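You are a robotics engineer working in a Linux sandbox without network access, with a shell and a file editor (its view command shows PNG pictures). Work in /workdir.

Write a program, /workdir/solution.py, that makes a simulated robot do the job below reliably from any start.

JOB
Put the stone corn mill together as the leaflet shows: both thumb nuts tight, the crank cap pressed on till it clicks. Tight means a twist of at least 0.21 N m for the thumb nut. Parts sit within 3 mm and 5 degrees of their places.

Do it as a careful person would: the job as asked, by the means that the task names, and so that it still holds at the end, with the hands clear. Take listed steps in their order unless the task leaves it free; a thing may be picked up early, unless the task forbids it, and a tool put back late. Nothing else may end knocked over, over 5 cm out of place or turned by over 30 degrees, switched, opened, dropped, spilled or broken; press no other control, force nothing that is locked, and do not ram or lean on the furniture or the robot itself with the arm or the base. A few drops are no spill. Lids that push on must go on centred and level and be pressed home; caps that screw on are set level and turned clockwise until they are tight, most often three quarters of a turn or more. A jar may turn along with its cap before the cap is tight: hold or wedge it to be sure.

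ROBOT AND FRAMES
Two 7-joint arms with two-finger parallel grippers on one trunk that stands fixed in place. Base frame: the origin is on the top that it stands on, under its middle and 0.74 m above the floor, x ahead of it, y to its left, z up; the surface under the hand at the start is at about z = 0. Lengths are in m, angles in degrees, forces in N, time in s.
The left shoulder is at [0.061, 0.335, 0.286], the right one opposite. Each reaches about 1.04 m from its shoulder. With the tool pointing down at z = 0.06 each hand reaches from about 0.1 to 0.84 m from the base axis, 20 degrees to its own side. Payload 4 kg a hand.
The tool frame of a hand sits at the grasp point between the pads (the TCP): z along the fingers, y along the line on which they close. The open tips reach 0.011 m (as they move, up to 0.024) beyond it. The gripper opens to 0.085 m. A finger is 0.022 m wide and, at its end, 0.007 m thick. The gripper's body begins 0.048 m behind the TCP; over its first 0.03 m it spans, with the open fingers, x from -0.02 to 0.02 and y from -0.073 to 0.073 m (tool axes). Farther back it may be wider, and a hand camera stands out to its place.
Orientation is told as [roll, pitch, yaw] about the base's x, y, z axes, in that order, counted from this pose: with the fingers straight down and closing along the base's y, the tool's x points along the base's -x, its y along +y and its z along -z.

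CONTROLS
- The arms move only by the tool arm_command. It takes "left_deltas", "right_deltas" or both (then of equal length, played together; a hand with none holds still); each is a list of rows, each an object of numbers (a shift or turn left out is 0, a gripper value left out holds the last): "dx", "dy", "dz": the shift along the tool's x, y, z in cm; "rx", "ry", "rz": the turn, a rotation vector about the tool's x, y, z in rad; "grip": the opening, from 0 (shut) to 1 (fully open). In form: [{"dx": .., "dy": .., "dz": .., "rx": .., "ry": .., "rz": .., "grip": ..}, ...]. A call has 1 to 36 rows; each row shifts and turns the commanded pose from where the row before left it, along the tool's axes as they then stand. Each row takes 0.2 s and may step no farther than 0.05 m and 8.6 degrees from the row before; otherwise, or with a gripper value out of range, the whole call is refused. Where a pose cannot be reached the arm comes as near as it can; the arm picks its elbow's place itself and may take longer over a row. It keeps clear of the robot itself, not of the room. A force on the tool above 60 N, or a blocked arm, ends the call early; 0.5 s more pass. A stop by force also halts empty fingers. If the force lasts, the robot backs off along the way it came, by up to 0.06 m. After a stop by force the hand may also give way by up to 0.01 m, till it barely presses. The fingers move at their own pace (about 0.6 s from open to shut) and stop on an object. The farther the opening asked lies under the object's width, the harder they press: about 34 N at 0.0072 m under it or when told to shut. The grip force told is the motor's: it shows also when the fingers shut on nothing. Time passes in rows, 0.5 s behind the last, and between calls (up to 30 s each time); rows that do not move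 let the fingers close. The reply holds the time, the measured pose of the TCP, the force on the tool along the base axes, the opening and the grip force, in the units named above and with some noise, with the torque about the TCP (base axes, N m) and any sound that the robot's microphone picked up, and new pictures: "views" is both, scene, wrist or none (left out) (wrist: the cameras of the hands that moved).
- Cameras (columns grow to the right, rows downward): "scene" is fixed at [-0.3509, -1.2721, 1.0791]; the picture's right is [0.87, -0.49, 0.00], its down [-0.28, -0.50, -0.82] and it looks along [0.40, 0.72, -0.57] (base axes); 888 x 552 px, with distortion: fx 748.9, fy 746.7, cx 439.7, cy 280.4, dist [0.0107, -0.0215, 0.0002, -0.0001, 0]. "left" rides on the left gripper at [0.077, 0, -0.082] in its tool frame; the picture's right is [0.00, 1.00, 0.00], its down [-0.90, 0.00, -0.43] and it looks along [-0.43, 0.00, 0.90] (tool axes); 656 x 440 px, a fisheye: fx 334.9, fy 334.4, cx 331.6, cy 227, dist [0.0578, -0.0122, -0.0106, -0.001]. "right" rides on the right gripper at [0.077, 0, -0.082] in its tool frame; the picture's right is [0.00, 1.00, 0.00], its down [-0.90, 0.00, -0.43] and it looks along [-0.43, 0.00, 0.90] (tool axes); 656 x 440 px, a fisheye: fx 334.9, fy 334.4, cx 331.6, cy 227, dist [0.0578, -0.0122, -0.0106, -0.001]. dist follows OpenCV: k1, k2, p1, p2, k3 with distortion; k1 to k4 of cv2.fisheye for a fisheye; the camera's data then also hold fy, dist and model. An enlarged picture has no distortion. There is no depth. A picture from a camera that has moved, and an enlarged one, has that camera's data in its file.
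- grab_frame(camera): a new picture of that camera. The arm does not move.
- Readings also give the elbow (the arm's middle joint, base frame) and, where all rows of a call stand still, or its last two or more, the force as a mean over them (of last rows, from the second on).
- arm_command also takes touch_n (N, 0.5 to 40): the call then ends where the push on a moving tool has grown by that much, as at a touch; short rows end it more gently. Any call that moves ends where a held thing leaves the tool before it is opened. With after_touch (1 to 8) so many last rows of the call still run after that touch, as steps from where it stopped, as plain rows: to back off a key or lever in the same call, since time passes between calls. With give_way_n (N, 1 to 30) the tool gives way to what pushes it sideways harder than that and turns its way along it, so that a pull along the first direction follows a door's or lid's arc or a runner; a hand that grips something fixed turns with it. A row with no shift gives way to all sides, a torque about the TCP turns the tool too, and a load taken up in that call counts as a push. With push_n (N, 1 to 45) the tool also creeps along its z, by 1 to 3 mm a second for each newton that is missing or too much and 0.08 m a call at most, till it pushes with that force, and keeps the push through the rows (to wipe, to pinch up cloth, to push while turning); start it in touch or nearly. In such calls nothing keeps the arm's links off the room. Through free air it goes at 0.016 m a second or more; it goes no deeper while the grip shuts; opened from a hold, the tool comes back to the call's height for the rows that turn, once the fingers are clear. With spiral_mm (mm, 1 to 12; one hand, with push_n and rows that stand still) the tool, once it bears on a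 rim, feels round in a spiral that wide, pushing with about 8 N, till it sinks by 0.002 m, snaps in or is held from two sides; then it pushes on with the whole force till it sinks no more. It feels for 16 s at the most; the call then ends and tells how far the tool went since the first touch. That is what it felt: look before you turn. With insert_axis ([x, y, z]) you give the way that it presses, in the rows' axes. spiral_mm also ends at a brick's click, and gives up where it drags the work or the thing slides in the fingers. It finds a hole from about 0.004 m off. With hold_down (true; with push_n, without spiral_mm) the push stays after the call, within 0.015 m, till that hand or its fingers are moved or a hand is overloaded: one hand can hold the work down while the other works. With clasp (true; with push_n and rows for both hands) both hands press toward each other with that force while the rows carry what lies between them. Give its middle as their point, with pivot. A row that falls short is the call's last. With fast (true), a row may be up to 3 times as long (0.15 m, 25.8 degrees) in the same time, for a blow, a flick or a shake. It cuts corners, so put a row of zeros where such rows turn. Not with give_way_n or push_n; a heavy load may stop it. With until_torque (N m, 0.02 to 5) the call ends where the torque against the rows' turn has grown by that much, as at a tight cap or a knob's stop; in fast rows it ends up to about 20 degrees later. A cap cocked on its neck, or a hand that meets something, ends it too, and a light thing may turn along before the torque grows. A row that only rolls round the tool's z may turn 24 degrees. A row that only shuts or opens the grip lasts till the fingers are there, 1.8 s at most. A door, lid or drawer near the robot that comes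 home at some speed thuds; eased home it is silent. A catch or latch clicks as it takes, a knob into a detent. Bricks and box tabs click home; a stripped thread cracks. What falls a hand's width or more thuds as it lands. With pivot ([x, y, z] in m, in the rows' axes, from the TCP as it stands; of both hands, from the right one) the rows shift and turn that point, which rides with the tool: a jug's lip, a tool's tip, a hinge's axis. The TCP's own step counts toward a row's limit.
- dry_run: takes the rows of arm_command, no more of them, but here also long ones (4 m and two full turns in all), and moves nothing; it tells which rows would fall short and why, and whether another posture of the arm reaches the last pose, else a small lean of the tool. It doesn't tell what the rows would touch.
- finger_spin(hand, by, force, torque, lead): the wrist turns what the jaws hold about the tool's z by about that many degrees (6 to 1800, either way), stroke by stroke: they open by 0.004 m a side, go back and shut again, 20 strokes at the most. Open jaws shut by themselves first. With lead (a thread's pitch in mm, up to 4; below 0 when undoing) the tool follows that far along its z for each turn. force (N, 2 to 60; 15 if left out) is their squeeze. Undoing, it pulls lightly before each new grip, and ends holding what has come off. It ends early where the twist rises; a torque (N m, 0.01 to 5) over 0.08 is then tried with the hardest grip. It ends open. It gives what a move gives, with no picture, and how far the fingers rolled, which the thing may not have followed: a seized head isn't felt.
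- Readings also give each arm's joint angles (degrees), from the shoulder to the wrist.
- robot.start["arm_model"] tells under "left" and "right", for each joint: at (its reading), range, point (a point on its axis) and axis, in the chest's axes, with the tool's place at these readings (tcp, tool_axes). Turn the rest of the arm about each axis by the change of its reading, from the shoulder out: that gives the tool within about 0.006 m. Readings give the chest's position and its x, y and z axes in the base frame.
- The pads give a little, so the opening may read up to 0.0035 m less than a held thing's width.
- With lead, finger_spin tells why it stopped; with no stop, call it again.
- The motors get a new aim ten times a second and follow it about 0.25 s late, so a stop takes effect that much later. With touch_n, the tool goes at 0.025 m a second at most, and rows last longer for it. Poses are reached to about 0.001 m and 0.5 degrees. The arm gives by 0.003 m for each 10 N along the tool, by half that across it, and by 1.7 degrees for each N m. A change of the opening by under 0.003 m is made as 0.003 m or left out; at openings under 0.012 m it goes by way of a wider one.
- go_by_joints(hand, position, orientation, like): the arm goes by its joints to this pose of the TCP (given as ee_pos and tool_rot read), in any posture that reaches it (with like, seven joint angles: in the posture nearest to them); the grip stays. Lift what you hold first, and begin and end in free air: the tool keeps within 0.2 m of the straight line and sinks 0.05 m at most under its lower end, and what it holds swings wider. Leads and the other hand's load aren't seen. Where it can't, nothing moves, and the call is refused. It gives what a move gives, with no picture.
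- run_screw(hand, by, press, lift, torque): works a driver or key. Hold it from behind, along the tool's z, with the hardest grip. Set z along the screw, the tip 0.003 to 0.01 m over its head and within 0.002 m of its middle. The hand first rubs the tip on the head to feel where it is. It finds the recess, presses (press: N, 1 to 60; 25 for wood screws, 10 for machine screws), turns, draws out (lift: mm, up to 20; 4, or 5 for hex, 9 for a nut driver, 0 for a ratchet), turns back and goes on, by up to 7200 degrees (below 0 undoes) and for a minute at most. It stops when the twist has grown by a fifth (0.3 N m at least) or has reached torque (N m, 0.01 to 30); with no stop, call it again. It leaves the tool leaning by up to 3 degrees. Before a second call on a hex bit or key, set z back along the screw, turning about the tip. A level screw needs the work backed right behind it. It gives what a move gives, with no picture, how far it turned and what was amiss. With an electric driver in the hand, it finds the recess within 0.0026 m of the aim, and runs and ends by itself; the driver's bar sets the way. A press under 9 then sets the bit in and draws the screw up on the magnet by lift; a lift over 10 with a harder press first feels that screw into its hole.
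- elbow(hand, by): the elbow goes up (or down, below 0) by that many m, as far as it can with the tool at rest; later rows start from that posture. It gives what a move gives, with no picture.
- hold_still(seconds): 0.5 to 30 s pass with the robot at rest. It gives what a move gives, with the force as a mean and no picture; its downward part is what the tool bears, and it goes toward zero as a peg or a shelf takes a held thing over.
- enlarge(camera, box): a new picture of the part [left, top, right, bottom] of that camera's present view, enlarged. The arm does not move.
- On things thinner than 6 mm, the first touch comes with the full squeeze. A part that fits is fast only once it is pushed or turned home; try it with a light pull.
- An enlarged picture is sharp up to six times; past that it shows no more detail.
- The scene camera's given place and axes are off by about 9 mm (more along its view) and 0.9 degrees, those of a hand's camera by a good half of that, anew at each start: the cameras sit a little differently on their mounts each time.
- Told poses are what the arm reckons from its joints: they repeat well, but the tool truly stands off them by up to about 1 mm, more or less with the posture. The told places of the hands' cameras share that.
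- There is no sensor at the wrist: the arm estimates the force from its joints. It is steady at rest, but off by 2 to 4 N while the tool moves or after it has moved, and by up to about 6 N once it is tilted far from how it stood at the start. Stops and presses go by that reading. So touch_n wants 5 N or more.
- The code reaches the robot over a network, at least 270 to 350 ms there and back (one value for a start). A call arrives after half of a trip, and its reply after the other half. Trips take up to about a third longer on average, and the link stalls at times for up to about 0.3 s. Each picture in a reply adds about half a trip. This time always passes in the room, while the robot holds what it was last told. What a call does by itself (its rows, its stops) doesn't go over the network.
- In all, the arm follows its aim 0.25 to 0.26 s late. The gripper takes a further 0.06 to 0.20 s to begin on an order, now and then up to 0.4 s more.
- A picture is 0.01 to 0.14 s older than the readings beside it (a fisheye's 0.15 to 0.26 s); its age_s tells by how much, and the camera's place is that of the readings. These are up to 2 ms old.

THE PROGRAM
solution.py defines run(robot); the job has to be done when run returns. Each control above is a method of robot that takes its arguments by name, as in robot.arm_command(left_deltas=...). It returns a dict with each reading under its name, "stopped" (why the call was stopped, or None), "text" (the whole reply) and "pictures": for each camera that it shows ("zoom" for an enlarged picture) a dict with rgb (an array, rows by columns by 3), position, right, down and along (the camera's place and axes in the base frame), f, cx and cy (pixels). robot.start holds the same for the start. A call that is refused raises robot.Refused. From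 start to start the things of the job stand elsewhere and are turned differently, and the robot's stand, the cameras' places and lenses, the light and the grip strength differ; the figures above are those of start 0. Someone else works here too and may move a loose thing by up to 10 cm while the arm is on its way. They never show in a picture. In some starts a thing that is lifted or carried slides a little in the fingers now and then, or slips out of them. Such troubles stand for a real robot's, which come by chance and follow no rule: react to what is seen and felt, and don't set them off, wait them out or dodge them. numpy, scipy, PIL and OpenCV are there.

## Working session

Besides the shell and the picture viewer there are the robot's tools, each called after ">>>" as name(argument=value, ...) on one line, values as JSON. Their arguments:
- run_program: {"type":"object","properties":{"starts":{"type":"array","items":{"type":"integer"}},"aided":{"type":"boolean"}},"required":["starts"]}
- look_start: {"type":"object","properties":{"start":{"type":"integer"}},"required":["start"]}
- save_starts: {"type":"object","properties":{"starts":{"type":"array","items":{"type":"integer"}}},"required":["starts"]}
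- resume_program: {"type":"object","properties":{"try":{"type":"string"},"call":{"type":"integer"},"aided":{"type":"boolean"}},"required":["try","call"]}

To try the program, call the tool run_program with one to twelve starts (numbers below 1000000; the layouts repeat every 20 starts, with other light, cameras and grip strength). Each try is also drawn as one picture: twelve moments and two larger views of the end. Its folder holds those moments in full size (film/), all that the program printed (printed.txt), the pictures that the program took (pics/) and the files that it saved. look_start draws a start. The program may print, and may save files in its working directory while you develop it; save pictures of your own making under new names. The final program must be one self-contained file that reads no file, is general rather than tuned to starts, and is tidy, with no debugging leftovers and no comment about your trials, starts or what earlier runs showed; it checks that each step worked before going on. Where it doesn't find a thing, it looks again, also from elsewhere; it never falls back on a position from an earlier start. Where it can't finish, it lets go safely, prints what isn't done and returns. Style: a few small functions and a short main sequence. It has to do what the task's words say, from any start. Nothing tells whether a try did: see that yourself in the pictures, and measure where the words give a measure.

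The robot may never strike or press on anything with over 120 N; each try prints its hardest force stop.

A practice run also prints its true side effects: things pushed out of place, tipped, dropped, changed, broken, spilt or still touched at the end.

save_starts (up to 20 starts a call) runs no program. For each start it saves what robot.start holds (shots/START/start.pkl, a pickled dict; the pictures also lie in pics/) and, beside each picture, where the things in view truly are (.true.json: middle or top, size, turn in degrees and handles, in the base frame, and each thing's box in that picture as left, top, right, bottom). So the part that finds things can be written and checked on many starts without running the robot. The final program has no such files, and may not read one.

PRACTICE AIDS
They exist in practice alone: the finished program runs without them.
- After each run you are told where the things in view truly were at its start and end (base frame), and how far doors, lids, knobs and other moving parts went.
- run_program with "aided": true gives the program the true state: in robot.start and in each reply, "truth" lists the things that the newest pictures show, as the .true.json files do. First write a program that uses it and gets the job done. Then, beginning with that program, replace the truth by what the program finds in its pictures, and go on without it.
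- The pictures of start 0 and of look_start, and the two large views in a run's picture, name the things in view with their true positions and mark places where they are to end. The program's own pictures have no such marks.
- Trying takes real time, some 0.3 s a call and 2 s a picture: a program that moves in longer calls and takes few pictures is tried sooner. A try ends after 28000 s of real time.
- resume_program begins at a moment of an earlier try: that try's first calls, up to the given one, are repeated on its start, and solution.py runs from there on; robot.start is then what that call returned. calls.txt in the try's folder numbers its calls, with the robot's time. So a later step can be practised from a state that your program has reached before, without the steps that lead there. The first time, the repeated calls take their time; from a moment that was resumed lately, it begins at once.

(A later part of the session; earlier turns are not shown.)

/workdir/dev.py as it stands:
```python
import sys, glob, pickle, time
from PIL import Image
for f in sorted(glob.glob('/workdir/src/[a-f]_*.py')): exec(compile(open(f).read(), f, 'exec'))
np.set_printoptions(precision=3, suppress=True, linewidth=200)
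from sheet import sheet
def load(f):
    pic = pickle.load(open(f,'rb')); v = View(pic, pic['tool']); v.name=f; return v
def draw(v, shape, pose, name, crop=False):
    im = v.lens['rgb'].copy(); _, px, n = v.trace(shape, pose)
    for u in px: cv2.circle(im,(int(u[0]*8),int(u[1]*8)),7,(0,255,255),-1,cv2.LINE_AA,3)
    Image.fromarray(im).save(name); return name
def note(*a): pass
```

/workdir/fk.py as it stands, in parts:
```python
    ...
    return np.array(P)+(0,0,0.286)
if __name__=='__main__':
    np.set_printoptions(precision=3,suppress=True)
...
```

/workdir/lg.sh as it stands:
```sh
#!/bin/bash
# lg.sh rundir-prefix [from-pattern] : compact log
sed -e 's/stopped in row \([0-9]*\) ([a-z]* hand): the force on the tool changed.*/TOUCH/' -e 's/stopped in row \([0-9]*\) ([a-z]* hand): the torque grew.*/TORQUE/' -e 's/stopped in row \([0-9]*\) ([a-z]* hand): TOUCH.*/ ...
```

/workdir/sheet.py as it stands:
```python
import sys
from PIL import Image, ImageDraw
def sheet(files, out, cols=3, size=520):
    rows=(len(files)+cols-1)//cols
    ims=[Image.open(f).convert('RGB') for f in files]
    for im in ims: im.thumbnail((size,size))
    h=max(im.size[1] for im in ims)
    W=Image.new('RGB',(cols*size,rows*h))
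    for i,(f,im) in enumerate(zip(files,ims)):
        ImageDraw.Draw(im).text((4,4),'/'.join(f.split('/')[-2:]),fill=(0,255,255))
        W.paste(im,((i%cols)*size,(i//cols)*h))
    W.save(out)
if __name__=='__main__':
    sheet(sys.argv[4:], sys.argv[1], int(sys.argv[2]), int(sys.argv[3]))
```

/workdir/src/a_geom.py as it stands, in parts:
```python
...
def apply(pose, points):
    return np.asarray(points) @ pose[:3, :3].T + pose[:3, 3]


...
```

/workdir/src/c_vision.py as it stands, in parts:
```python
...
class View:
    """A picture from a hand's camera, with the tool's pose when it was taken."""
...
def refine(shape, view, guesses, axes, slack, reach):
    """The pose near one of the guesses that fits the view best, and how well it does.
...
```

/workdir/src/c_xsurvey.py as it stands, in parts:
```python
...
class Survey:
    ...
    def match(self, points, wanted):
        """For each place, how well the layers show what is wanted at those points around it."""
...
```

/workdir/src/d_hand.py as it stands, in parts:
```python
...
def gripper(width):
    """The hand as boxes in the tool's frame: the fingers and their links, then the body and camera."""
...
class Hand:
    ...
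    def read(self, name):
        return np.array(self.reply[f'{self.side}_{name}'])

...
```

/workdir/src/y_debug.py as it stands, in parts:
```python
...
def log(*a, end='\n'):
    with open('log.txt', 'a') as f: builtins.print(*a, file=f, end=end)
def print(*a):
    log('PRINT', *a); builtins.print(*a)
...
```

>>> run_program(starts=[43,100,103,106,107,110,112,113,114,115,116,117], aided=true)

```text
start 43: the program ran to its end; ended at 1103 s after 416 calls; force stops 0; side effects: none; picture: runs/022_start43/film.png
truly, at the start (base frame, m): masa pan middle [0.389, 0.376, 0.027], turned -82.0 degrees; mill spindle middle [0.432, 0.175, 0.097], turned -90.0 degrees; lower millstone middle [0.196, 0.322, 0.029], turned -62.0 degrees; upper millstone middle [0.227, 0.19, 0.03], turned -90.0 degrees; feed worm middle [0.324, 0.187, 0.041], turned 70.0 degrees; spacer sleeve middle [0.182, 0.049, 0.03], turned -7.0 degrees; spacer sleeve middle [0.191, -0.102, 0.03], turned 103.0 degrees; mill hopper middle [0.412, -0.252, 0.035], turned -90.0 degrees; mill crank middle [0.238, -0.259, 0.034], turned -170.0 degrees; thumb nut middle [0.292, -0.355, 0.021], turned -92.0 degrees; thumb nut middle [0.215, -0.357, 0.021], turned 82.0 degrees; crank cap middle [0.207, -0.002, 0.02], turned -109.0 degrees; mill leaflet middle [0.612, -0.078, 0.133], turned -87.0 degrees; mill foot middle [0.322, 0.01, 0.078], turned -90.0 degrees; white parts board middle [0.322, 0.01, 0.024], turned -90.0 degrees
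truly, at the end (base frame, m): masa pan middle [0.322, 0.01, 0.045], turned -146.0 degrees; mill spindle middle [0.323, 0.009, 0.115], turned -89.0 degrees; lower millstone middle [0.323, 0.01, 0.083], turned -7.0 degrees; upper millstone middle [0.323, 0.011, 0.104], turned -60.0 degrees; feed worm middle [0.323, 0.01, 0.129], turned 55.0 degrees; spacer sleeve middle [0.322, -0.086, 0.104], turned -11.0 degrees; spacer sleeve middle [0.322, 0.106, 0.104], turned 132.0 degrees; mill hopper middle [0.323, 0.01, 0.145], turned -90.0 degrees; mill crank middle [0.281, 0.008, 0.194], turned -179.0 degrees; thumb nut middle [0.322, -0.086, 0.136], turned -81.0 degrees; thumb nut middle [0.322, 0.106, 0.136], turned 44.0 degrees; crank cap middle [0.324, 0.009, 0.197], turned -50.0 degrees; red salsa jar middle [0.202, -0.485, 0.036], turned -100.0 degrees; green salsa jar middle [0.222, -0.575, 0.036], turned -98.0 degrees; masa flour box middle [0.242, -0.68, 0.038], turned -7.0 degrees
the mill is assembled

start 100: the program ran to its end; ended at 1143 s after 428 calls; force stops 0; side effects: none; picture: runs/022_start100/film.png
truly, at the start (base frame, m): masa pan middle [0.52, 0.31, 0.027], turned -158.0 degrees; mill spindle middle [0.482, 0.125, 0.097], turned -90.0 degrees; lower millstone middle [0.277, 0.275, 0.029], turned -90.0 degrees; upper millstone middle [0.277, 0.14, 0.03], turned -90.0 degrees; feed worm middle [0.503, -0.019, 0.041], turned 131.0 degrees; spacer sleeve middle [0.376, -0.242, 0.03], turned -102.0 degrees; spacer sleeve middle [0.223, -0.338, 0.03], turned 103.0 degrees; mill hopper middle [0.462, -0.302, 0.035], turned -90.0 degrees; mill crank middle [0.332, -0.297, 0.034], turned -90.0 degrees; thumb nut middle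 [0.281, -0.338, 0.021], turned 169.0 degrees; thumb nut middle [0.311, -0.396, 0.021], turned 57.0 degrees; crank cap middle [0.25, -0.087, 0.02], turned -166.0 degrees; mill foot middle [0.372, -0.04, 0.078], turned -90.0 degrees; white parts board middle [0.372, -0.04, 0.024], turned -90.0 degrees; mill leaflet middle [0.663, -0.078, 0.133], turned -88.0 degrees
truly, at the end (base frame, m): masa pan middle [0.37, -0.039, 0.045], turned 120.0 degrees; mill spindle middle [0.373, -0.04, 0.115], turned -90.0 degrees; lower millstone middle [0.373, -0.04, 0.083], turned -75.0 degrees; upper millstone middle [0.373, -0.039, 0.104], turned -75.0 degrees; feed worm middle [0.373, -0.04, 0.129], turned 131.0 degrees; spacer sleeve middle [0.372, -0.136, 0.104], turned -74.0 degrees; spacer sleeve middle [0.372, 0.056, 0.104], turned -81.0 degrees; mill hopper middle [0.372, -0.04, 0.145], turned -90.0 degrees; mill crank middle [0.33, -0.041, 0.194], turned -180.0 degrees; thumb nut middle [0.372, -0.136, 0.136], turned -165.0 degrees; thumb nut middle [0.372, 0.056, 0.136], turned 67.0 degrees; crank cap middle [0.373, -0.041, 0.197], turned -117.0 degrees; red salsa jar middle [0.252, -0.535, 0.036], turned -100.0 degrees; green salsa jar middle [0.272, -0.625, 0.036], turned -98.0 degrees; masa flour box middle [0.292, -0.73, 0.038], turned -7.0 degrees
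the part slipped out of the fingers
the part slipped out of the fingers
the mill is assembled

start 103: the program ran to its end; ended at 1335 s after 530 calls; force stops 0; side effects: none; picture: runs/022_start103/film.png
truly, at the start (base frame, m): masa pan middle [0.389, 0.376, 0.027], turned -82.0 degrees; mill spindle middle [0.432, 0.175, 0.097], turned -90.0 degrees; lower millstone middle [0.196, 0.322, 0.029], turned -62.0 degrees; upper millstone middle [0.227, 0.19, 0.03], turned -90.0 degrees; feed worm middle [0.324, 0.187, 0.041], turned 70.0 degrees; spacer sleeve middle [0.182, 0.049, 0.03], turned -7.0 degrees; spacer sleeve middle [0.191, -0.102, 0.03], turned 103.0 degrees; mill hopper middle [0.412, -0.252, 0.035], turned -90.0 degrees; mill crank middle [0.238, -0.259, 0.034], turned -170.0 degrees; thumb nut middle [0.292, -0.355, 0.021], turned -92.0 degrees; thumb nut middle [0.215, -0.357, 0.021], turned 82.0 degrees; crank cap middle [0.207, -0.002, 0.02], turned -109.0 degrees; mill foot middle [0.322, 0.01, 0.078], turned -90.0 degrees; mill leaflet middle [0.612, -0.078, 0.133], turned -87.0 degrees; white parts board middle [0.322, 0.01, 0.024], turned -90.0 degrees
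truly, at the end (base frame, m): masa pan middle [0.322, 0.01, 0.045], turned -143.0 degrees; mill spindle middle [0.322, 0.01, 0.115], turned -89.0 degrees; lower millstone middle [0.323, 0.01, 0.083], turned -7.0 degrees; upper millstone middle [0.322, 0.009, 0.104], turned -60.0 degrees; feed worm middle [0.323, 0.01, 0.129], turned 56.0 degrees; spacer sleeve middle [0.323, -0.086, 0.104], turned -37.0 degrees; spacer sleeve middle [0.322, 0.106, 0.104], turned 133.0 degrees; mill hopper middle [0.323, 0.01, 0.145], turned -90.0 degrees; mill crank middle [0.279, 0.01, 0.193], turned -179.0 degrees; thumb nut middle [0.322, -0.086, 0.136], turned -78.0 degrees; thumb nut middle [0.322, 0.106, 0.136], turned 41.0 degrees; crank cap middle [0.322, 0.01, 0.197], turned -52.0 degrees; red salsa jar middle [0.202, -0.485, 0.036], turned -100.0 degrees; green salsa jar middle [0.222, -0.575, 0.036], turned -98.0 degrees; masa flour box middle [0.242, -0.68, 0.038], turned -7.0 degrees
the part slipped out of the fingers
the part slipped out of the fingers
the part slipped out of the fingers
the mill is assembled

start 106: the program ran to its end; ended at 1153 s after 434 calls; force stops 0; side effects: none; picture: runs/022_start106/film.png
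truly, at the start (base frame, m): masa pan middle [0.479, 0.313, 0.027], turned 127.0 degrees; mill spindle middle [0.482, 0.125, 0.097], turned -90.0 degrees; lower millstone middle [0.266, 0.302, 0.029], turned -147.0 degrees; upper millstone middle [0.277, 0.14, 0.03], turned -90.0 degrees; feed worm middle [0.492, -0.142, 0.041], turned -8.0 degrees; spacer sleeve middle [0.277, -0.308, 0.03], turned 138.0 degrees; spacer sleeve middle [0.311, -0.257, 0.03], turned -19.0 degrees; mill hopper middle [0.462, -0.302, 0.035], turned -90.0 degrees; mill crank middle [0.236, -0.123, 0.034], turned -72.0 degrees; thumb nut middle [0.346, -0.343, 0.021], turned -106.0 degrees; thumb nut middle [0.267, -0.378, 0.021], turned -90.0 degrees; crank cap middle [0.229, -0.338, 0.02], turned -74.0 degrees; mill foot middle [0.372, -0.04, 0.078], turned -90.0 degrees; mill leaflet middle [0.664, -0.027, 0.133], turned -87.0 degrees; white parts board middle [0.372, -0.04, 0.024], turned -90.0 degrees
truly, at the end (base frame, m): masa pan middle [0.373, -0.04, 0.045], turned 86.0 degrees; mill spindle middle [0.372, -0.04, 0.115], turned -90.0 degrees; lower millstone middle [0.373, -0.04, 0.083], turned -133.0 degrees; upper millstone middle [0.374, -0.039, 0.104], turned -75.0 degrees; feed worm middle [0.373, -0.04, 0.129], turned 21.0 degrees; spacer sleeve middle [0.372, -0.136, 0.104], turned 77.0 degrees; spacer sleeve middle [0.373, 0.056, 0.104], turned -9.0 degrees; mill hopper middle [0.372, -0.04, 0.145], turned -90.0 degrees; mill crank middle [0.329, -0.04, 0.193], turned -180.0 degrees; thumb nut middle [0.372, 0.056, 0.136], turned -70.0 degrees; thumb nut middle [0.372, -0.136, 0.136], turned 37.0 degrees; crank cap middle [0.372, -0.04, 0.197], turned -106.0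 degrees; red salsa jar middle [0.252, -0.535, 0.036], turned -100.0 degrees; green salsa jar middle [0.272, -0.625, 0.036], turned -98.0 degrees; masa flour box middle [0.292, -0.73, 0.038], turned -7.0 degrees
the part slipped out of the fingers
the mill is assembled

start 107: the program ran to its end; ended at 1628 s after 638 calls; force stops 0; side effects: none; picture: runs/022_start107/film.png
truly, at the start (base frame, m): masa pan middle [0.442, 0.255, 0.027], turned -90.0 degrees; mill spindle middle [0.482, 0.125, 0.097], turned -90.0 degrees; lower millstone middle [0.227, 0.318, 0.029], turned -26.0 degrees; upper millstone middle [0.248, 0.178, 0.03], turned -84.0 degrees; feed worm middle [0.526, -0.008, 0.041], turned -65.0 degrees; spacer sleeve middle [0.353, 0.122, 0.03], turned -28.0 degrees; spacer sleeve middle [0.227, -0.026, 0.03], turned -51.0 degrees; mill hopper middle [0.45, -0.405, 0.035], turned -85.0 degrees; mill crank middle [0.404, -0.249, 0.034], turned 13.0 degrees; thumb nut middle [0.289, -0.279, 0.021], turned 162.0 degrees; thumb nut middle [0.223, -0.356, 0.021], turned 2.0 degrees; crank cap middle [0.27, -0.36, 0.02], turned 52.0 degrees; mill foot middle [0.372, -0.04, 0.078], turned -90.0 degrees; mill leaflet middle [0.665, -0.046, 0.133], turned -93.0 degrees; white parts board middle [0.372, -0.04, 0.024], turned -90.0 degrees
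truly, at the end (base frame, m): masa pan middle [0.372, -0.04, 0.045], turned -120.0 degrees; mill spindle middle [0.373, -0.04, 0.115], turned -90.0 degrees; lower millstone middle [0.373, -0.039, 0.083], turned -8.0 degrees; upper millstone middle [0.373, -0.039, 0.104], turned 76.0 degrees; feed worm middle [0.373, -0.04, 0.129], turned -69.0 degrees; spacer sleeve middle [0.372, -0.136, 0.104], turned -59.0 degrees; spacer sleeve middle [0.373, 0.056, 0.104], turned -35.0 degrees; mill hopper middle [0.372, -0.039, 0.145], turned 90.0 degrees; mill crank middle [0.33, -0.04, 0.193], turned -180.0 degrees; thumb nut middle [0.372, 0.056, 0.136], turned 136.0 degrees; thumb nut middle [0.372, -0.136, 0.136], turned 134.0 degrees; crank cap middle [0.373, -0.039, 0.197], turned 168.0 degrees; red salsa jar middle [0.252, -0.535, 0.036], turned -100.0 degrees; green salsa jar middle [0.272, -0.625, 0.036], turned -98.0 degrees; masa flour box middle [0.292, -0.73, 0.038], turned -7.0 degrees
the part slipped out of the fingers
the part slipped out of the fingers
the sleeve is not where it was
the mill is assembled

start 110: the program ran to its end; ended at 1300 s after 481 calls; force stops 0; side effects: none; picture: runs/022_start110/film.png
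truly, at the start (base frame, m): masa pan middle [0.442, 0.255, 0.027], turned -90.0 degrees; mill spindle middle [0.482, 0.125, 0.097], turned -90.0 degrees; lower millstone middle [0.277, 0.275, 0.029], turned -90.0 degrees; upper millstone middle [0.277, 0.14, 0.03], turned -90.0 degrees; feed worm middle [0.53, 0.079, 0.041], turned -169.0 degrees; spacer sleeve middle [0.32, -0.199, 0.03], turned 177.0 degrees; spacer sleeve middle [0.23, -0.318, 0.03], turned 147.0 degrees; mill hopper middle [0.459, -0.334, 0.035], turned 79.0 degrees; mill crank middle [0.303, -0.29, 0.034], turned -90.0 degrees; thumb nut middle [0.251, -0.119, 0.021], turned 10.0 degrees; thumb nut middle [0.226, -0.187, 0.021], turned 90.0 degrees; crank cap middle [0.253, 0.026, 0.02], turned 15.0 degrees; mill foot middle [0.372, -0.04, 0.078], turned -90.0 degrees; white parts board middle [0.372, -0.04, 0.024], turned -90.0 degrees; mill leaflet middle [0.667, 0.008, 0.133], turned -87.0 degrees
truly, at the end (base frame, m): masa pan middle [0.372, -0.04, 0.045], turned -120.0 degrees; mill spindle middle [0.372, -0.04, 0.115], turned -89.0 degrees; lower millstone middle [0.372, -0.039, 0.083], turned -79.0 degrees; upper millstone middle [0.372, -0.039, 0.104], turned -79.0 degrees; feed worm middle [0.372, -0.039, 0.129], turned 174.0 degrees; spacer sleeve middle [0.372, -0.136, 0.104], turned 140.0 degrees; spacer sleeve middle [0.371, 0.056, 0.104], turned -42.0 degrees; mill hopper middle [0.373, -0.039, 0.145], turned 90.0 degrees; mill crank middle [0.328, -0.04, 0.193], turned -179.0 degrees; thumb nut middle [0.372, 0.056, 0.136], turned 3.0 degrees; thumb nut middle [0.372, -0.136, 0.136], turned 53.0 degrees; crank cap middle [0.371, -0.039, 0.197], turned -30.0 degrees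; red salsa jar middle [0.252, -0.535, 0.036], turned -100.0 degrees; green salsa jar middle [0.272, -0.625, 0.036], turned -98.0 degrees; masa flour box middle [0.292, -0.73, 0.038], turned -7.0 degrees
the part slipped out of the fingers
the crank does not go down
the mill is assembled

start 112: the program ran to its end; ended at 1118 s after 412 calls; force stops 0; side effects: none; picture: runs/022_start112/film.png
truly, at the start (base frame, m): masa pan middle [0.392, 0.255, 0.027], turned -90.0 degrees; mill spindle middle [0.432, 0.125, 0.097], turned -90.0 degrees; lower millstone middle [0.233, 0.324, 0.029], turned 150.0 degrees; upper millstone middle [0.227, 0.14, 0.03], turned -90.0 degrees; feed worm middle [0.374, 0.145, 0.041], turned -73.0 degrees; spacer sleeve middle [0.268, -0.389, 0.03], turned -154.0 degrees; spacer sleeve middle [0.303, -0.217, 0.03], turned -105.0 degrees; mill hopper middle [0.412, -0.302, 0.035], turned -90.0 degrees; mill crank middle [0.283, -0.298, 0.034], turned -156.0 degrees; thumb nut middle [0.179, -0.345, 0.021], turned -154.0 degrees; thumb nut middle [0.21, -0.139, 0.021], turned -118.0 degrees; crank cap middle [0.186, -0.015, 0.02], turned 37.0 degrees; mill leaflet middle [0.621, 0.028, 0.133], turned -88.0 degrees; mill foot middle [0.322, -0.04, 0.078], turned -90.0 degrees; white parts board middle [0.322, -0.04, 0.024], turned -90.0 degrees; red salsa jar middle [0.202, -0.535, 0.036], turned -100.0 degrees
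truly, at the end (base frame, m): masa pan middle [0.322, -0.04, 0.045], turned -135.0 degrees; mill spindle middle [0.322, -0.04, 0.115], turned -90.0 degrees; lower millstone middle [0.323, -0.04, 0.083], turned 135.0 degrees; upper millstone middle [0.322, -0.041, 0.104], turned -135.0 degrees; feed worm middle [0.322, -0.039, 0.129], turned -87.0 degrees; spacer sleeve middle [0.322, 0.057, 0.104], turned 11.0 degrees; spacer sleeve middle [0.323, -0.136, 0.104], turned -109.0 degrees; mill hopper middle [0.321, -0.04, 0.145], turned -90.0 degrees; mill crank middle [0.279, -0.04, 0.193], turned 180.0 degrees; thumb nut middle [0.322, -0.136, 0.136], turned -26.0 degrees; thumb nut middle [0.322, 0.056, 0.136], turned -124.0 degrees; crank cap middle [0.322, -0.04, 0.197], turned -23.0 degrees; red salsa jar middle [0.202, -0.535, 0.036], turned -100.0 degrees; green salsa jar middle [0.222, -0.625, 0.036], turned -98.0 degrees; masa flour box middle [0.242, -0.73, 0.038], turned -7.0 degrees; mill leaflet middle [0.621, 0.028, 0.133], turned -88.0 degrees
the lower stone is not where it was
the mill is assembled

start 113: the program ran to its end; ended at 1099 s after 396 calls; force stops 0; side effects: none; picture: runs/022_start113/film.png
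truly, at the start (base frame, m): masa pan middle [0.459, 0.404, 0.027], turned -88.0 degrees; mill spindle middle [0.432, 0.225, 0.097], turned -90.0 degrees; lower millstone middle [0.281, 0.424, 0.029], turned -74.0 degrees; upper millstone middle [0.259, 0.265, 0.03], turned -178.0 degrees; feed worm middle [0.454, 0.134, 0.041], turned -87.0 degrees; spacer sleeve middle [0.329, -0.257, 0.03], turned -90.0 degrees; spacer sleeve middle [0.202, -0.046, 0.03], turned 169.0 degrees; mill hopper middle [0.412, -0.202, 0.035], turned -90.0 degrees; mill crank middle [0.185, -0.291, 0.034], turned 28.0 degrees; thumb nut middle [0.262, -0.124, 0.021], turned 106.0 degrees; thumb nut middle [0.209, -0.142, 0.021], turned 173.0 degrees; crank cap middle [0.198, 0.013, 0.02], turned -38.0 degrees; mill foot middle [0.322, 0.06, 0.078], turned -90.0 degrees; white parts board middle [0.322, 0.06, 0.024], turned -90.0 degrees; mill leaflet middle [0.599, 0.06, 0.133], turned -90.0 degrees
truly, at the end (base frame, m): masa pan middle [0.322, 0.06, 0.045], turned -163.0 degrees; mill spindle middle [0.323, 0.06, 0.115], turned -89.0 degrees; lower millstone middle [0.323, 0.06, 0.083], turned 36.0 degrees; upper millstone middle [0.323, 0.061, 0.104], turned -164.0 degrees; feed worm middle [0.323, 0.06, 0.129], turned -86.0 degrees; spacer sleeve middle [0.323, -0.036, 0.104], turned -70.0 degrees; spacer sleeve middle [0.322, 0.156, 0.104], turned -145.0 degrees; mill hopper middle [0.323, 0.06, 0.145], turned -90.0 degrees; mill crank middle [0.28, 0.059, 0.193], turned -178.0 degrees; thumb nut middle [0.322, -0.036, 0.136], turned 98.0 degrees; thumb nut middle [0.322, 0.156, 0.136], turned -119.0 degrees; crank cap middle [0.323, 0.06, 0.197], turned 8.0 degrees;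 green salsa jar middle [0.222, -0.525, 0.036], turned -98.0 degrees; red salsa jar middle [0.202, -0.435, 0.036], turned -100.0 degrees; masa flour box middle [0.242, -0.63, 0.038], turned -7.0 degrees; mill leaflet middle [0.599, 0.06, 0.133], turned -90.0 degrees
the hopper is not where it was
the mill is assembled

start 114: the program ran to its end; ended at 1031 s after 375 calls; force stops 0; side effects: none; picture: runs/022_start114/film.png
truly, at the start (base frame, m): masa pan middle [0.484, 0.283, 0.027], turned -92.0 degrees; mill spindle middle [0.482, 0.125, 0.097], turned -90.0 degrees; lower millstone middle [0.236, 0.317, 0.029], turned 126.0 degrees; upper millstone middle [0.277, 0.14, 0.03], turned -90.0 degrees; feed worm middle [0.451, 0.124, 0.041], turned -5.0 degrees; spacer sleeve middle [0.293, -0.308, 0.03], turned 155.0 degrees; spacer sleeve middle [0.223, 0.026, 0.03], turned -118.0 degrees; mill hopper middle [0.462, -0.302, 0.035], turned -90.0 degrees; mill crank middle [0.332, -0.297, 0.034], turned -90.0 degrees; thumb nut middle [0.334, -0.19, 0.021], turned -157.0 degrees; thumb nut middle [0.35, -0.408, 0.021], turned -44.0 degrees; crank cap middle [0.287, -0.233, 0.02], turned 167.0 degrees; mill foot middle [0.372, -0.04, 0.078], turned -90.0 degrees; white parts board middle [0.372, -0.04, 0.024], turned -90.0 degrees; mill leaflet middle [0.673, -0.054, 0.133], turned -90.0 degrees
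truly, at the end (base frame, m): masa pan middle [0.372, -0.04, 0.045], turned -137.0 degrees; mill spindle middle [0.372, -0.041, 0.115], turned -91.0 degrees; lower millstone middle [0.372, -0.041, 0.083], turned 156.0 degrees; upper millstone middle [0.373, -0.04, 0.104], turned -75.0 degrees; feed worm middle [0.372, -0.041, 0.129], turned -51.0 degrees; spacer sleeve middle [0.372, -0.136, 0.104], turned -145.0 degrees; spacer sleeve middle [0.372, 0.055, 0.104], turned -99.0 degrees; mill hopper middle [0.372, -0.04, 0.145], turned -90.0 degrees; mill crank middle [0.328, -0.041, 0.193], turned 179.0 degrees; thumb nut middle [0.372, -0.136, 0.136], turned -43.0 degrees; thumb nut middle [0.372, 0.056, 0.136], turned 41.0 degrees; crank cap middle [0.371, -0.041, 0.197], turned -162.0 degrees; red salsa jar middle [0.252, -0.535, 0.036], turned -100.0 degrees; green salsa jar middle [0.272, -0.625, 0.036], turned -98.0 degrees; masa flour box middle [0.292, -0.73, 0.038], turned -7.0 degrees
the mill is assembled

start 115: the program ran to its end; ended at 1028 s after 386 calls; force stops 0; side effects: none; picture: runs/022_start115/film.png
truly, at the start (base frame, m): masa pan middle [0.387, 0.373, 0.027], turned -111.0 degrees; mill spindle middle [0.432, 0.175, 0.097], turned -90.0 degrees; lower millstone middle [0.227, 0.325, 0.029], turned -90.0 degrees; upper millstone middle [0.186, 0.204, 0.03], turned 4.0 degrees; feed worm middle [0.426, 0.047, 0.041], turned -81.0 degrees; spacer sleeve middle [0.208, -0.113, 0.03], turned 23.0 degrees; spacer sleeve middle [0.304, -0.223, 0.03], turned 5.0 degrees; mill hopper middle [0.412, -0.252, 0.035], turned -90.0 degrees; mill crank middle [0.284, -0.321, 0.034], turned -137.0 degrees; thumb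 nut middle [0.198, -0.337, 0.021], turned -74.0 degrees; thumb nut middle [0.213, -0.068, 0.021], turned 167.0 degrees; crank cap middle [0.264, -0.184, 0.02], turned 129.0 degrees; mill leaflet middle [0.62, -0.022, 0.133], turned -87.0 degrees; mill foot middle [0.322, 0.01, 0.078], turned -90.0 degrees; white parts board middle [0.322, 0.01, 0.024], turned -90.0 degrees
truly, at the end (base frame, m): masa pan middle [0.321, 0.01, 0.045], turned -170.0 degrees; mill spindle middle [0.322, 0.01, 0.115], turned -90.0 degrees; lower millstone middle [0.323, 0.011, 0.083], turned -59.0 degrees; upper millstone middle [0.323, 0.011, 0.104], turned 155.0 degrees; feed worm middle [0.323, 0.01, 0.129], turned -66.0 degrees; spacer sleeve middle [0.322, 0.106, 0.104], turned 68.0 degrees; spacer sleeve middle [0.322, -0.086, 0.104], turned 50.0 degrees; mill hopper middle [0.323, 0.01, 0.145], turned -90.0 degrees; mill crank middle [0.279, 0.011, 0.193], turned 180.0 degrees; thumb nut middle [0.322, -0.086, 0.136], turned 34.0 degrees; thumb nut middle [0.322, 0.106, 0.136], turned -129.0 degrees; crank cap middle [0.322, 0.01, 0.197], turned 159.0 degrees; red salsa jar middle [0.202, -0.485, 0.036], turned -100.0 degrees; green salsa jar middle [0.222, -0.575, 0.036], turned -98.0 degrees; masa flour box middle [0.242, -0.68, 0.038], turned -7.0 degrees
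the mill is assembled

start 116: the program ran to its end; ended at 1169 s after 431 calls; force stops 0; side effects: none; picture: runs/022_start116/film.png
truly, at the start (base frame, m): masa pan middle [0.435, 0.366, 0.027], turned 89.0 degrees; mill spindle middle [0.432, 0.175, 0.097], turned -90.0 degrees; lower millstone middle [0.201, 0.354, 0.029], turned 166.0 degrees; upper millstone middle [0.175, 0.165, 0.03], turned 82.0 degrees; feed worm middle [0.429, -0.022, 0.041], turned 123.0 degrees; spacer sleeve middle [0.195, -0.342, 0.03], turned 128.0 degrees; spacer sleeve middle [0.288, -0.356, 0.03], turned 98.0 degrees; mill hopper middle [0.412, -0.252, 0.035], turned -90.0 degrees; mill crank middle [0.261, -0.199, 0.034], turned 113.0 degrees; thumb nut middle [0.207, -0.01, 0.021], turned -170.0 degrees; thumb nut middle [0.241, -0.32, 0.021], turned -98.0 degrees; crank cap middle [0.185, -0.079, 0.02], turned 136.0 degrees; mill leaflet middle [0.62, 0.042, 0.133], turned -87.0 degrees; mill foot middle [0.322, 0.01, 0.078], turned -90.0 degrees; white parts board middle [0.322, 0.01, 0.024], turned -90.0 degrees
truly, at the end (base frame, m): masa pan middle [0.321, 0.01, 0.045], turned 30.0 degrees; mill spindle middle [0.322, 0.01, 0.115], turned -90.0 degrees; lower millstone middle [0.323, 0.01, 0.083], turned -145.0 degrees; upper millstone middle [0.323, 0.01, 0.104], turned -128.0 degrees; feed worm middle [0.323, 0.01, 0.129], turned 111.0 degrees; spacer sleeve middle [0.322, 0.106, 0.104], turned -53.0 degrees; spacer sleeve middle [0.322, -0.086, 0.104], turned 173.0 degrees; mill hopper middle [0.321, 0.01, 0.145], turned -90.0 degrees; mill crank middle [0.279, 0.01, 0.193], turned -180.0 degrees; thumb nut middle [0.322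, 0.106, 0.136], turned -116.0 degrees; thumb nut middle [0.322, -0.086, 0.136], turned 32.0 degrees; crank cap middle [0.322, 0.01, 0.197], turned 165.0 degrees; red salsa jar middle [0.202, -0.485, 0.036], turned -100.0 degrees; green salsa jar middle [0.222, -0.575, 0.036], turned -98.0 degrees; masa flour box middle [0.242, -0.68, 0.038], turned -7.0 degrees; mill leaflet middle [0.62, 0.042, 0.133], turned -87.0 degrees
the part slipped out of the fingers
the mill is assembled

start 117: the program ran to its end; ended at 1033 s after 384 calls; force stops 0; side effects: none; picture: runs/022_start117/film.png
truly, at the start (base frame, m): masa pan middle [0.469, 0.212, 0.027], turned 127.0 degrees; mill spindle middle [0.482, 0.025, 0.097], turned -90.0 degrees; lower millstone middle [0.268, 0.204, 0.029], turned 6.0 degrees; upper millstone middle [0.247, 0.045, 0.03], turned 171.0 degrees; feed worm middle [0.383, 0.055, 0.041], turned 4.0 degrees; spacer sleeve middle [0.299, -0.501, 0.03], turned 70.0 degrees; spacer sleeve middle [0.232, -0.19, 0.03], turned 137.0 degrees; mill hopper middle [0.444, -0.448, 0.035], turned 85.0 degrees; mill crank middle [0.332, -0.397, 0.034], turned -90.0 degrees; thumb nut middle [0.266, -0.097, 0.021], turned 122.0 degrees; thumb nut middle [0.231, -0.488, 0.021], turned -123.0 degrees; crank cap middle [0.254, -0.44, 0.02], turned -133.0 degrees; mill leaflet middle [0.667, -0.2, 0.133], turned -87.0 degrees; mill foot middle [0.372, -0.14, 0.078], turned -90.0 degrees; white parts board middle [0.372, -0.14, 0.024], turned -90.0 degrees
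truly, at the end (base frame, m): masa pan middle [0.372, -0.14, 0.045], turned 81.0 degrees; mill spindle middle [0.372, -0.14, 0.115], turned -90.0 degrees; lower millstone middle [0.373, -0.14, 0.083], turned 21.0 degrees; upper millstone middle [0.373, -0.141, 0.104], turned 156.0 degrees; feed worm middle [0.373, -0.14, 0.129], turned 3.0 degrees; spacer sleeve middle [0.373, -0.044, 0.104], turned 146.0 degrees; spacer sleeve middle [0.372, -0.235, 0.104], turned 91.0 degrees; mill hopper middle [0.372, -0.139, 0.145], turned -90.0 degrees; mill crank middle [0.33, -0.14, 0.193], turned -180.0 degrees; thumb nut middle [0.372, -0.044, 0.136], turned -156.0 degrees; thumb nut middle [0.372, -0.236, 0.136], turned -72.0 degrees; crank cap middle [0.373, -0.14, 0.197], turned -12.0 degrees; red salsa jar middle [0.252, -0.635, 0.036], turned -100.0 degrees; green salsa jar middle [0.272, -0.725, 0.036], turned -98.0 degrees; masa flour box middle [0.292, -0.83, 0.038], turned -7.0 degrees
the mill is assembled
```

```bash
cd /workdir; cat > slips.sh <<'EOF'
#!/bin/bash
for f in runs/$1*/log.txt; do awk -v f=$f '/===== [a-z]/ && !/recover/{p=$2" "$3} /left the tool/{match($0,/row [0-9]+/); r=substr($0,RSTART,RLENGTH); match($0,/p\[[^]]*\]/); print substr(f,6,12), p, r, substr($0,RSTART,RLENGTH)} /^PRINT/ && !/slipped|assembled/{print substr(f,6,12), $0} /^NOW/{print "      ", $0} /in hand/{ if (match($0,/in hand [0-9.]+ \[[^]]*\]/)) { s=substr($0,RSTART,RLENGTH); n=split(s,a,/[][,]/); if (a[4]>3 || a[4]<-3) {match($0,/true-seen \[[^]]*\] tilt [0-9]*/); print substr(f,6,12), p, "SLID", s, substr($0,RSTART,RLENGTH)}}}' $f; done
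EOF
chmod +x slips.sh; ./slips.sh 022
```

```text
022_start100 pan  row 8 p[510.7, 290.6, 236.9]
       NOW masa pan [0.52, 0.309, 0.027] yaw -162.0 tilt 0
022_start100 thumb nut row 6 p[299.9, -351.2, 113.0]
       NOW thumb nut [0.282, -0.337, 0.021] yaw -174.0 tilt 0
       NOW thumb nut [0.372, 0.056, 0.136] yaw 67.0 tilt 0
022_start103 lower stone SLID in hand 0.8 [1.3, 0.0, 3.12] true-seen [0.8, -0.1, 0.5] tilt 0
022_start103 thumb nut row 4 p[249.3, -347.0, 89.1]
       NOW thumb nut [0.292, -0.355, 0.021] yaw -92.0 tilt 0
       NOW thumb nut [0.219, -0.357, 0.021] yaw 86.0 tilt 0
022_start103 crank  row 4 p[278.7, -251.2, 148.6]
       NOW mill crank [0.249, -0.258, 0.034] yaw -169.0 tilt 0
       NOW crank cap [0.207, -0.002, 0.02] yaw -109.0 tilt 0
022_start103 crank  row 13 p[305.8, -119.3, 254.1]
       NOW mill crank [0.269, -0.161, 0.034] yaw -173.0 tilt 0
       NOW crank cap [0.207, -0.002, 0.02] yaw -109.0 tilt 0
022_start106 pan  row 6 p[479.5, 313.9, 212.5]
       NOW masa pan [0.479, 0.313, 0.027] yaw 130.0 tilt 0
022_start107 lower stone SLID in hand 0.79 [3.43, -0.18, 4.87] true-seen [0.6, 0.1, 0.4] tilt 2
022_start107 upper stone row 5 p[245.5, 171.3, 205.9]
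       NOW lower millstone [0.373, -0.039, 0.083] yaw -8.0 tilt 0
       NOW upper millstone [0.248, 0.175, 0.03] yaw -89.0 tilt 0
022_start107 worm  row 4 p[526.5, -8.0, 94.0]
       NOW feed worm [0.527, -0.009, 0.041] yaw -71.0 tilt 0
022_start107 PRINT the sleeve is not where it was
       NOW spacer sleeve [0.433, 0.169, 0.03] yaw -29.0 tilt 0
       NOW spacer sleeve [0.373, 0.056, 0.104] yaw -35.0 tilt 0
022_start110 crank  row 4 p[302.9, -247.5, 162.7]
       NOW mill crank [0.305, -0.269, 0.034] yaw -88.0 tilt 0
       NOW crank cap [0.253, 0.026, 0.02] yaw 15.0 tilt 0
022_start110 crank  SLID in hand 0.54 [-2.45, -0.01, 4.0] true-seen [2.2, -0.0, 3.5] tilt 0
022_start110 PRINT the crank does not go down
       NOW mill crank [0.337, -0.038, 0.234] yaw -180.0 tilt 3
       NOW crank cap [0.253, 0.026, 0.02] yaw 15.0 tilt 0
022_start110 crank  SLID in hand 0.58 [-2.51, -0.03, 3.92] true-seen [1.5, 0.5, 3.5] tilt 0
022_start112 PRINT the lower stone is not where it was
       NOW lower millstone [0.305, 0.274, 0.029] yaw 150.0 tilt 0
       NOW upper millstone [0.227, 0.14, 0.03] yaw -90.0 tilt 0
022_start113 PRINT the hopper is not where it was
       NOW mill hopper [0.433, -0.18, 0.035] yaw -91.0 tilt 0
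022_start116 pan  SLID in hand 0.69 [0.4, -0.05, 6.19] true-seen [0.3, -0.7, -0.3] tilt 0
022_start116 hopper  row 4 p[354.5, -252.7, 192.7]
       NOW mill hopper [0.379, -0.253, 0.035] yaw -90.0 tilt 0
```

```bash
cd /workdir && W=165 ./lg.sh 022_start110 "===== crank" | sed '/===== cap/q' | sed 's/ ey[-0-9.]*//' | grep -v "'grip'\|found" | sed -n '12,62p'
```

```text
    ===== recover crank
== state 343 after call 343
#344 t959 l  p[303.0,-247.6,162.9] d[0.1,-0.1,0.2] F[-1,0,0] w0.0  
#346 t963 l  p[303.1,-247.4,280.7] d[0.1,0.2,0.7] F[0,1,0] w12.0  
#348 t966 r  p[400.6,-499.7,340.0] d[0.0,0.0,0.0] F[-1,0,0] w28.0  
#350 t972 l  p[361.6,0.4,291.7] d[-0.4,0.3,-0.3] F[-1,0,-2] w85.2  
#352 t975 l  p[361.6,149.6,291.6] d[-0.3,-0.5,-0.4] F[-1,0,-1] w85.2  
#354 t979 l  p[361.8,299.7,291.4] d[-0.1,-0.4,-0.6] F[-2,0,-1] w85.2  
#356 t982 l  p[399.7,300.1,339.3] d[-0.3,0.1,-0.7] F[0,0,-2] w85.2  
#358 t989 r  p[362.1,-79.4,293.5] d[0.1,0.5,1.5] F[-1,-2,1] w85.2  
#360 t992 r  p[361.7,-229.5,292.1] d[-0.4,0.4,0.1] F[0,0,1] w85.2  
#362 t996 r  p[362.0,-380.0,292.0] d[-0.1,-0.1,-0.0] F[-1,0,2] w85.2  
    ===== crank
== state 363 after call 363
#365 t1012 r  p[305.7,-228.5,109.4] d[-0.3,-0.5,-0.6] F[0,-2,2] w36.4  
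    (o366) [true-seen [1.5,0.2,-0.0] tilt 0 yaw -88 seen -88]    locate 0.74 [-3.84,-0.21] 1.84
#367 t1015 r  p[302.8,-228.4,108.6] d[0.6,-0.2,-0.8] F[0,-2,2] w36.4  
#368 t1019 r {'touch_n': 10} p[302.0,-228.4,37.6] d[-0.2,-0.2,0.1] F[0,-1,1] w36.4  
#370 t1022 r  p[302.2,-228.2,57.5] d[0.0,0.1,-0.1] F[0,-1,0] w22.8  
#371 t1028 r  p[372.8,-40.1,254.5] d[0.2,0.0,-0.2] F[-1,-1,0] w22.8  
    (o372) [true-seen [2.2,-0.0,3.5] tilt 0 yaw -180 seen 180]    in hand 0.54 [-2.45,-0.01,4.0] [-0.03,-1.04,0.2]
#373 t1030 r  p[373.1,-70.7,255.0] d[0.5,-0.6,0.4] F[0,0,0] w22.8  
    (o374) [true-seen [-1.3,-0.5,0.5] tilt 1 yaw -84 seen 0]    locate 0.59 [3.06,1.56] 0.19
#375 t1033 r  p[376.1,-38.2,254.8] d[-0.1,0.4,-0.2] F[0,-1,0] w22.8  
#376 t1037 r {'touch_n': 7} p[375.8,-38.1,213.2] d[-0.3,0.3,39.3] F[-4,0,1] w22.8 TOUCH
    above 9.48
    (o377) [true-seen [3.3,0.3,2.3] tilt 1 yaw -179 seen -180]    in hand 0.58 [-1.2,-0.06,-0.93] [-0.02,-0.02,-0.02]
#378 t1040 r  p[376.9,-38.7,236.0] d[1.1,-0.6,0.2] F[0,-1,-1] w22.8  
    (o379) [true-seen [3.4,-0.1,2.8] tilt 1 yaw -179 seen -180]    in hand 0.58 [-0.27,-0.08,0.3] [-0.01,-0.15,-0.04]
#380 t1042 r  p[377.6,-38.8,236.2] d[0.0,-0.1,0.2] F[0,-1,-1] w22.8  
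#381 t1044 r {'touch_n': 7} p[378.0,-38.1,224.5] d[0.4,0.6,51.5] F[0,-2,2] w22.8 TOUCH
    above 21.36
    (o382) [true-seen [3.4,-0.1,3.0] tilt 2 yaw -180 seen 180]    in hand 0.61 [-0.17,-0.0,0.24] [-0.05,0.03,-0.01]
#383 t1063 r {'push_n': 10,'spiral_mm': 4} p[378.4,-37.8,224.6] d[0.4,0.3,0.1] F[-1,-2,6] w22.8  {'the right tool went since the first touch': [0.0003,0.0007
    TEXT ['the right tool went since the first touch: [0.0003,0.0007,0.0001]']
#384 t1064 r {'touch_n': 7} p[378.4,-38.2,224.2] d[0.3,-0.2,50.9] F[0,-1,-1] w22.8 TOUCH
    above 20.8
#385 t1066 r  p[379.0,-37.7,236.5] d[0.6,0.5,0.1] F[0,-1,0] w22.8  
    (o386) [true-seen [4.3,0.5,5.5] tilt 1 yaw -180 seen -180]    in hand 0.65 [0.11,-0.05,-0.82] [-0.06,0.06,-0.27]
#387 t1068 r  p[377.5,-39.1,236.4] d[-0.2,-0.3,-0.1] F[0,-1,0] w22.8  
#388 t1071 r {'touch_n': 7} p[378.5,-38.0,223.6] d[0.9,0.9,51.0] F[0,-1,1] w22.8 TOUCH
    above 21.06
    (o389) [true-seen [3.8,0.2,4.7] tilt 2 yaw -180 seen -179]    in hand 0.6 [0.1,0.02,-0.2] [-0.01,0.05,-0.06]
#390 t1089 r {'push_n': 10,'spiral_mm': 4} p[379.0,-39.2,223.4] d[0.5,-1.2,-0.2] F[0,-1,8] w22.8  {'the right tool went since the first touch': [0.0008,-0.00
    TEXT ['the right tool went since the first touch: [0.0008,-0.0007,-0.0001]']
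#391 t1091 r {'touch_n': 7} p[379.3,-39.2,223.1] d[0.6,-0.8,50.6] F[-1,-1,0] w22.8 TOUCH
    above 20.76
#392 t1092 r  p[379.1,-39.9,235.3] d[-0.2,-0.7,-0.0] F[0,-1,-1] w22.8  
    (o393) [true-seen [3.7,-0.1,5.0] tilt 4 yaw -180 seen -180]    in hand 0.57 [0.38,-0.04,-0.4] [-0.03,-0.64,-0.04]
#394 t1095 r  p[377.1,-39.2,236.1] d[0.1,-0.4,0.8] F[0,-1,-1] w22.8  
#395 t1097 r {'touch_n': 7} p[377.3,-38.9,223.3] d[0.2,0.0,51.9] F[0,-2,1] w22.8 TOUCH
```

```bash
cd /workdir && cat > t8.py <<'EOF'
from dev import *
import glob, pickle, sys, collections
from multiprocessing import Pool
np.set_printoptions(precision=1, suppress=True, linewidth=200)
NAMES = {'PAN': 'masa pan', 'SPINDLE': 'mill spindle', 'HEAD': 'mill spindle', 'LOWER': 'lower millstone', 'UPPER': 'upper millstone', 'WORM': 'feed worm', 'SLEEVE': 'spacer sleeve', 'HOPPER': 'mill hopper', 'NUT': 'thumb nut', 'CRANK': 'mill crank', 'CAP': 'crank cap'}
MID = {'PAN': 15, 'SPINDLE': 84.5, 'HEAD': 84.5, 'LOWER': 17, 'UPPER': 17.5, 'WORM': 29, 'SLEEVE': 18, 'HOPPER': 23, 'NUT': 8.5, 'CRANK': 22, 'CAP': 8}
def loadview(p):
    d=pickle.load(open(p,'rb')); return View(d,d['tool'],d['mount'],gripper(d['width'])[:7]), d
SL=[[0.002, 0.0005, 0.003, 1, 4, 3],[0.001, 0.0005, 0.003, 1, 4, 3],[0.0006, 0.0005, 0.003, 1, 4, 3],[0.001, 0.0005, 0.0015, 1, 4, 3]]
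def job(f):
    F=pickle.load(open(f,'rb')); v,d=loadview(f.replace('/f','/v')); name=F['shape'][0]; shape=globals()[name]
    ts=[t for t in d['truth'] if t['name']==NAMES[name]]
    if not ts: return None
    def err(p):
        mid = apply(p, (0.041 * (name == 'CRANK'), 0, MID[name] / 1000)); return min((t['centre']-mid for t in ts),key=norm)*1000
    G=F['guesses'][:4]
    return f,name,err(G[0]),[[(err(p),q) for p,q in [refine(shape,v,[g],F['axes'],s,0.005) for g in G]] for s in SL]
if __name__=='__main__':
    files=[]
    for run in sorted(glob.glob('runs/019*')+glob.glob('runs/020*')+glob.glob('runs/022*')):
        L=open(run+'/log.txt').read().split('\n'); first=False
        for l in L:
            if "'grip': 0.0" in l: first=True
            if 'in hand' in l and first: files.append(run+'/f'+l.split('(o')[1][:3]+'.pkl'); first=False
    print(len(files)); R=[r for r in Pool(2).map(job,files) if r]; pickle.dump(R,open('/tmp/inhand.pkl','wb'))
EOF
export OMP_NUM_THREADS=1; time python3 t8.py; cat > t8b.py <<'EOF'
import pickle, numpy as np, collections
np.set_printoptions(precision=1, suppress=True, linewidth=200)
R=pickle.load(open('/tmp/inhand.pkl','rb'))
for name in dict.fromkeys(r[1] for r in R):
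    rs=[r for r in R if r[1]==name]
    def st(E):
        E=np.array(E); h=np.hypot(E[:,0],E[:,1]); return f'xy {np.sqrt((h**2).mean()):.2f}/{h.max():.1f} z {np.sqrt((E[:,2]**2).mean()):.1f}/{abs(E[:,2]).max():.1f}'
    print(f'{name:8s}',len(rs),'none',st([r[2] for r in rs]))
    for k in range(4):
        print('     ',k,' | '.join(st([max(enumerate(r[3][k]),key=lambda x:x[1][1]+b*(x[0]==0))[1][0] for r in rs]) for b in (0.07,0.15,9)))
EOF
python3 t8b.py
```

```text
407
PAN      32 none xy 0.65/1.3 z 1.8/6.5
      0 xy 0.62/2.0 z 0.7/2.5 | xy 0.62/2.0 z 0.7/2.5 | xy 0.71/2.0 z 1.0/3.9
      1 xy 0.59/1.7 z 0.7/2.5 | xy 0.59/1.7 z 0.7/2.5 | xy 0.68/1.9 z 1.0/3.6
      2 xy 0.51/1.0 z 0.5/1.1 | xy 0.51/1.0 z 0.5/1.1 | xy 0.63/1.8 z 1.0/3.5
      3 xy 0.59/1.7 z 0.7/2.5 | xy 0.59/1.7 z 0.7/2.5 | xy 0.69/2.0 z 1.3/5.0
SPINDLE  32 none xy 0.66/1.2 z 3.2/17.7
      0 xy 0.79/1.6 z 0.5/1.4 | xy 0.79/1.6 z 0.5/1.4 | xy 0.84/1.7 z 2.8/15.9
      1 xy 0.62/1.3 z 0.4/1.1 | xy 0.62/1.3 z 0.4/1.1 | xy 0.68/1.5 z 2.8/15.7
      2 xy 0.59/1.1 z 0.4/1.0 | xy 0.59/1.1 z 0.4/1.0 | xy 0.64/1.4 z 2.8/15.6
      3 xy 0.63/1.3 z 0.4/1.5 | xy 0.63/1.3 z 0.4/1.5 | xy 0.68/1.5 z 3.0/16.7
LOWER    31 none xy 0.71/1.2 z 1.4/5.4
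      0 xy 0.57/0.9 z 0.4/0.7 | xy 0.57/0.9 z 0.4/0.7 | xy 0.57/0.9 z 0.4/0.7
      1 xy 0.66/1.5 z 0.4/0.8 | xy 0.66/1.5 z 0.4/0.8 | xy 0.66/1.5 z 0.4/0.8
      2 xy 1.26/4.9 z 0.5/1.8 | xy 1.26/4.9 z 0.5/1.8 | xy 1.26/4.9 z 0.5/1.8
      3 xy 0.57/1.0 z 0.5/1.5 | xy 0.57/1.0 z 0.5/1.5 | xy 0.57/1.0 z 0.5/1.5
UPPER    31 none xy 0.95/1.9 z 1.6/5.9
      0 xy 0.66/1.2 z 0.4/0.9 | xy 0.66/1.2 z 0.4/0.9 | xy 0.66/1.2 z 0.4/0.9
      1 xy 0.67/1.2 z 0.4/0.9 | xy 0.67/1.2 z 0.4/0.9 | xy 0.67/1.2 z 0.4/0.9
      2 xy 1.46/5.1 z 0.6/1.7 | xy 1.46/5.1 z 0.6/1.7 | xy 1.46/5.1 z 0.6/1.7
      3 xy 0.67/1.2 z 0.4/0.9 | xy 0.67/1.2 z 0.4/0.9 | xy 0.67/1.2 z 0.4/0.9
WORM     30 none xy 0.73/1.5 z 0.3/0.8
      0 xy 0.67/1.4 z 0.4/0.9 | xy 0.67/1.4 z 0.4/0.9 | xy 0.67/1.4 z 0.4/0.9
      1 xy 0.68/1.4 z 0.4/0.8 | xy 0.68/1.4 z 0.4/0.8 | xy 0.68/1.4 z 0.4/0.8
      2 xy 0.71/1.4 z 0.4/0.9 | xy 0.71/1.4 z 0.4/0.9 | xy 0.71/1.4 z 0.4/0.9
      3 xy 0.67/1.4 z 0.4/0.8 | xy 0.67/1.4 z 0.4/0.8 | xy 0.67/1.4 z 0.4/0.8
SLEEVE   60 none xy 0.76/2.0 z 0.5/1.9
      0 xy 1.32/3.4 z 0.9/2.7 | xy 1.24/3.4 z 0.8/2.3 | xy 1.24/3.4 z 0.8/2.3
      1 xy 0.79/2.4 z 0.5/1.3 | xy 0.79/2.4 z 0.5/1.3 | xy 0.79/2.4 z 0.5/1.3
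      2 xy 0.80/2.3 z 0.5/1.3 | xy 0.80/2.3 z 0.5/1.3 | xy 0.80/2.3 z 0.5/1.3
      3 xy 0.80/2.4 z 0.5/1.3 | xy 0.80/2.4 z 0.5/1.3 | xy 0.80/2.4 z 0.5/1.3
HOPPER   30 none xy 1.30/2.3 z 2.1/7.1
      0 xy 1.13/3.5 z 1.5/5.2 | xy 1.13/3.5 z 1.5/5.2 | xy 1.13/3.5 z 1.5/5.2
      1 xy 1.07/3.0 z 1.6/5.6 | xy 1.07/3.0 z 1.6/5.6 | xy 1.07/3.0 z 1.6/5.6
      2 xy 1.03/2.9 z 1.6/5.7 | xy 1.03/2.9 z 1.6/5.7 | xy 1.03/2.9 z 1.6/5.7
      3 xy 1.03/3.1 z 1.6/5.5 | xy 1.03/3.1 z 1.6/5.5 | xy 1.03/3.1 z 1.6/5.5
NUT      86 none xy 0.72/2.0 z 0.4/0.9
      0 xy 0.70/2.2 z 0.4/0.9 | xy 0.70/2.2 z 0.4/0.9 | xy 0.70/2.2 z 0.4/0.9
      1 xy 0.67/1.9 z 0.4/0.7 | xy 0.67/1.9 z 0.4/0.7 | xy 0.67/1.9 z 0.4/0.7
      2 xy 0.70/2.0 z 0.4/0.9 | xy 0.70/2.0 z 0.4/0.9 | xy 0.70/2.0 z 0.4/0.9
      3 xy 0.67/2.0 z 0.4/0.7 | xy 0.67/2.0 z 0.4/0.7 | xy 0.67/2.0 z 0.4/0.7
CRANK    38 none xy 0.96/2.2 z 0.6/2.2
      0 xy 0.93/2.2 z 1.2/3.6 | xy 0.82/1.6 z 0.7/1.6 | xy 0.82/1.6 z 0.7/1.6
      1 xy 0.79/1.5 z 0.8/2.8 | xy 0.79/1.5 z 0.7/1.3 | xy 0.79/1.5 z 0.7/1.3
      2 xy 0.79/1.5 z 0.7/1.4 | xy 0.79/1.5 z 0.7/1.4 | xy 0.79/1.5 z 0.7/1.4
      3 xy 0.78/1.5 z 0.6/1.2 | xy 0.78/1.5 z 0.6/1.2 | xy 0.78/1.5 z 0.6/1.2
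CAP      37 none xy 0.57/1.0 z 0.7/2.3
      0 xy 1.05/1.7 z 1.1/2.2 | xy 0.99/1.7 z 1.0/1.7 | xy 0.99/1.7 z 1.0/1.7
      1 xy 1.01/1.9 z 1.2/2.1 | xy 0.97/1.9 z 1.1/2.1 | xy 0.65/1.5 z 0.5/1.3
      2 xy 0.74/1.7 z 0.7/1.5 | xy 0.71/1.7 z 0.5/1.5 | xy 0.70/1.7 z 0.5/1.5
      3 xy 0.63/1.3 z 0.5/1.1 | xy 0.63/1.3 z 0.5/1.1 | xy 0.63/1.3 z 0.5/1.1
real	2m55.652s
user	5m36.968s
sys	0m8.551s
```

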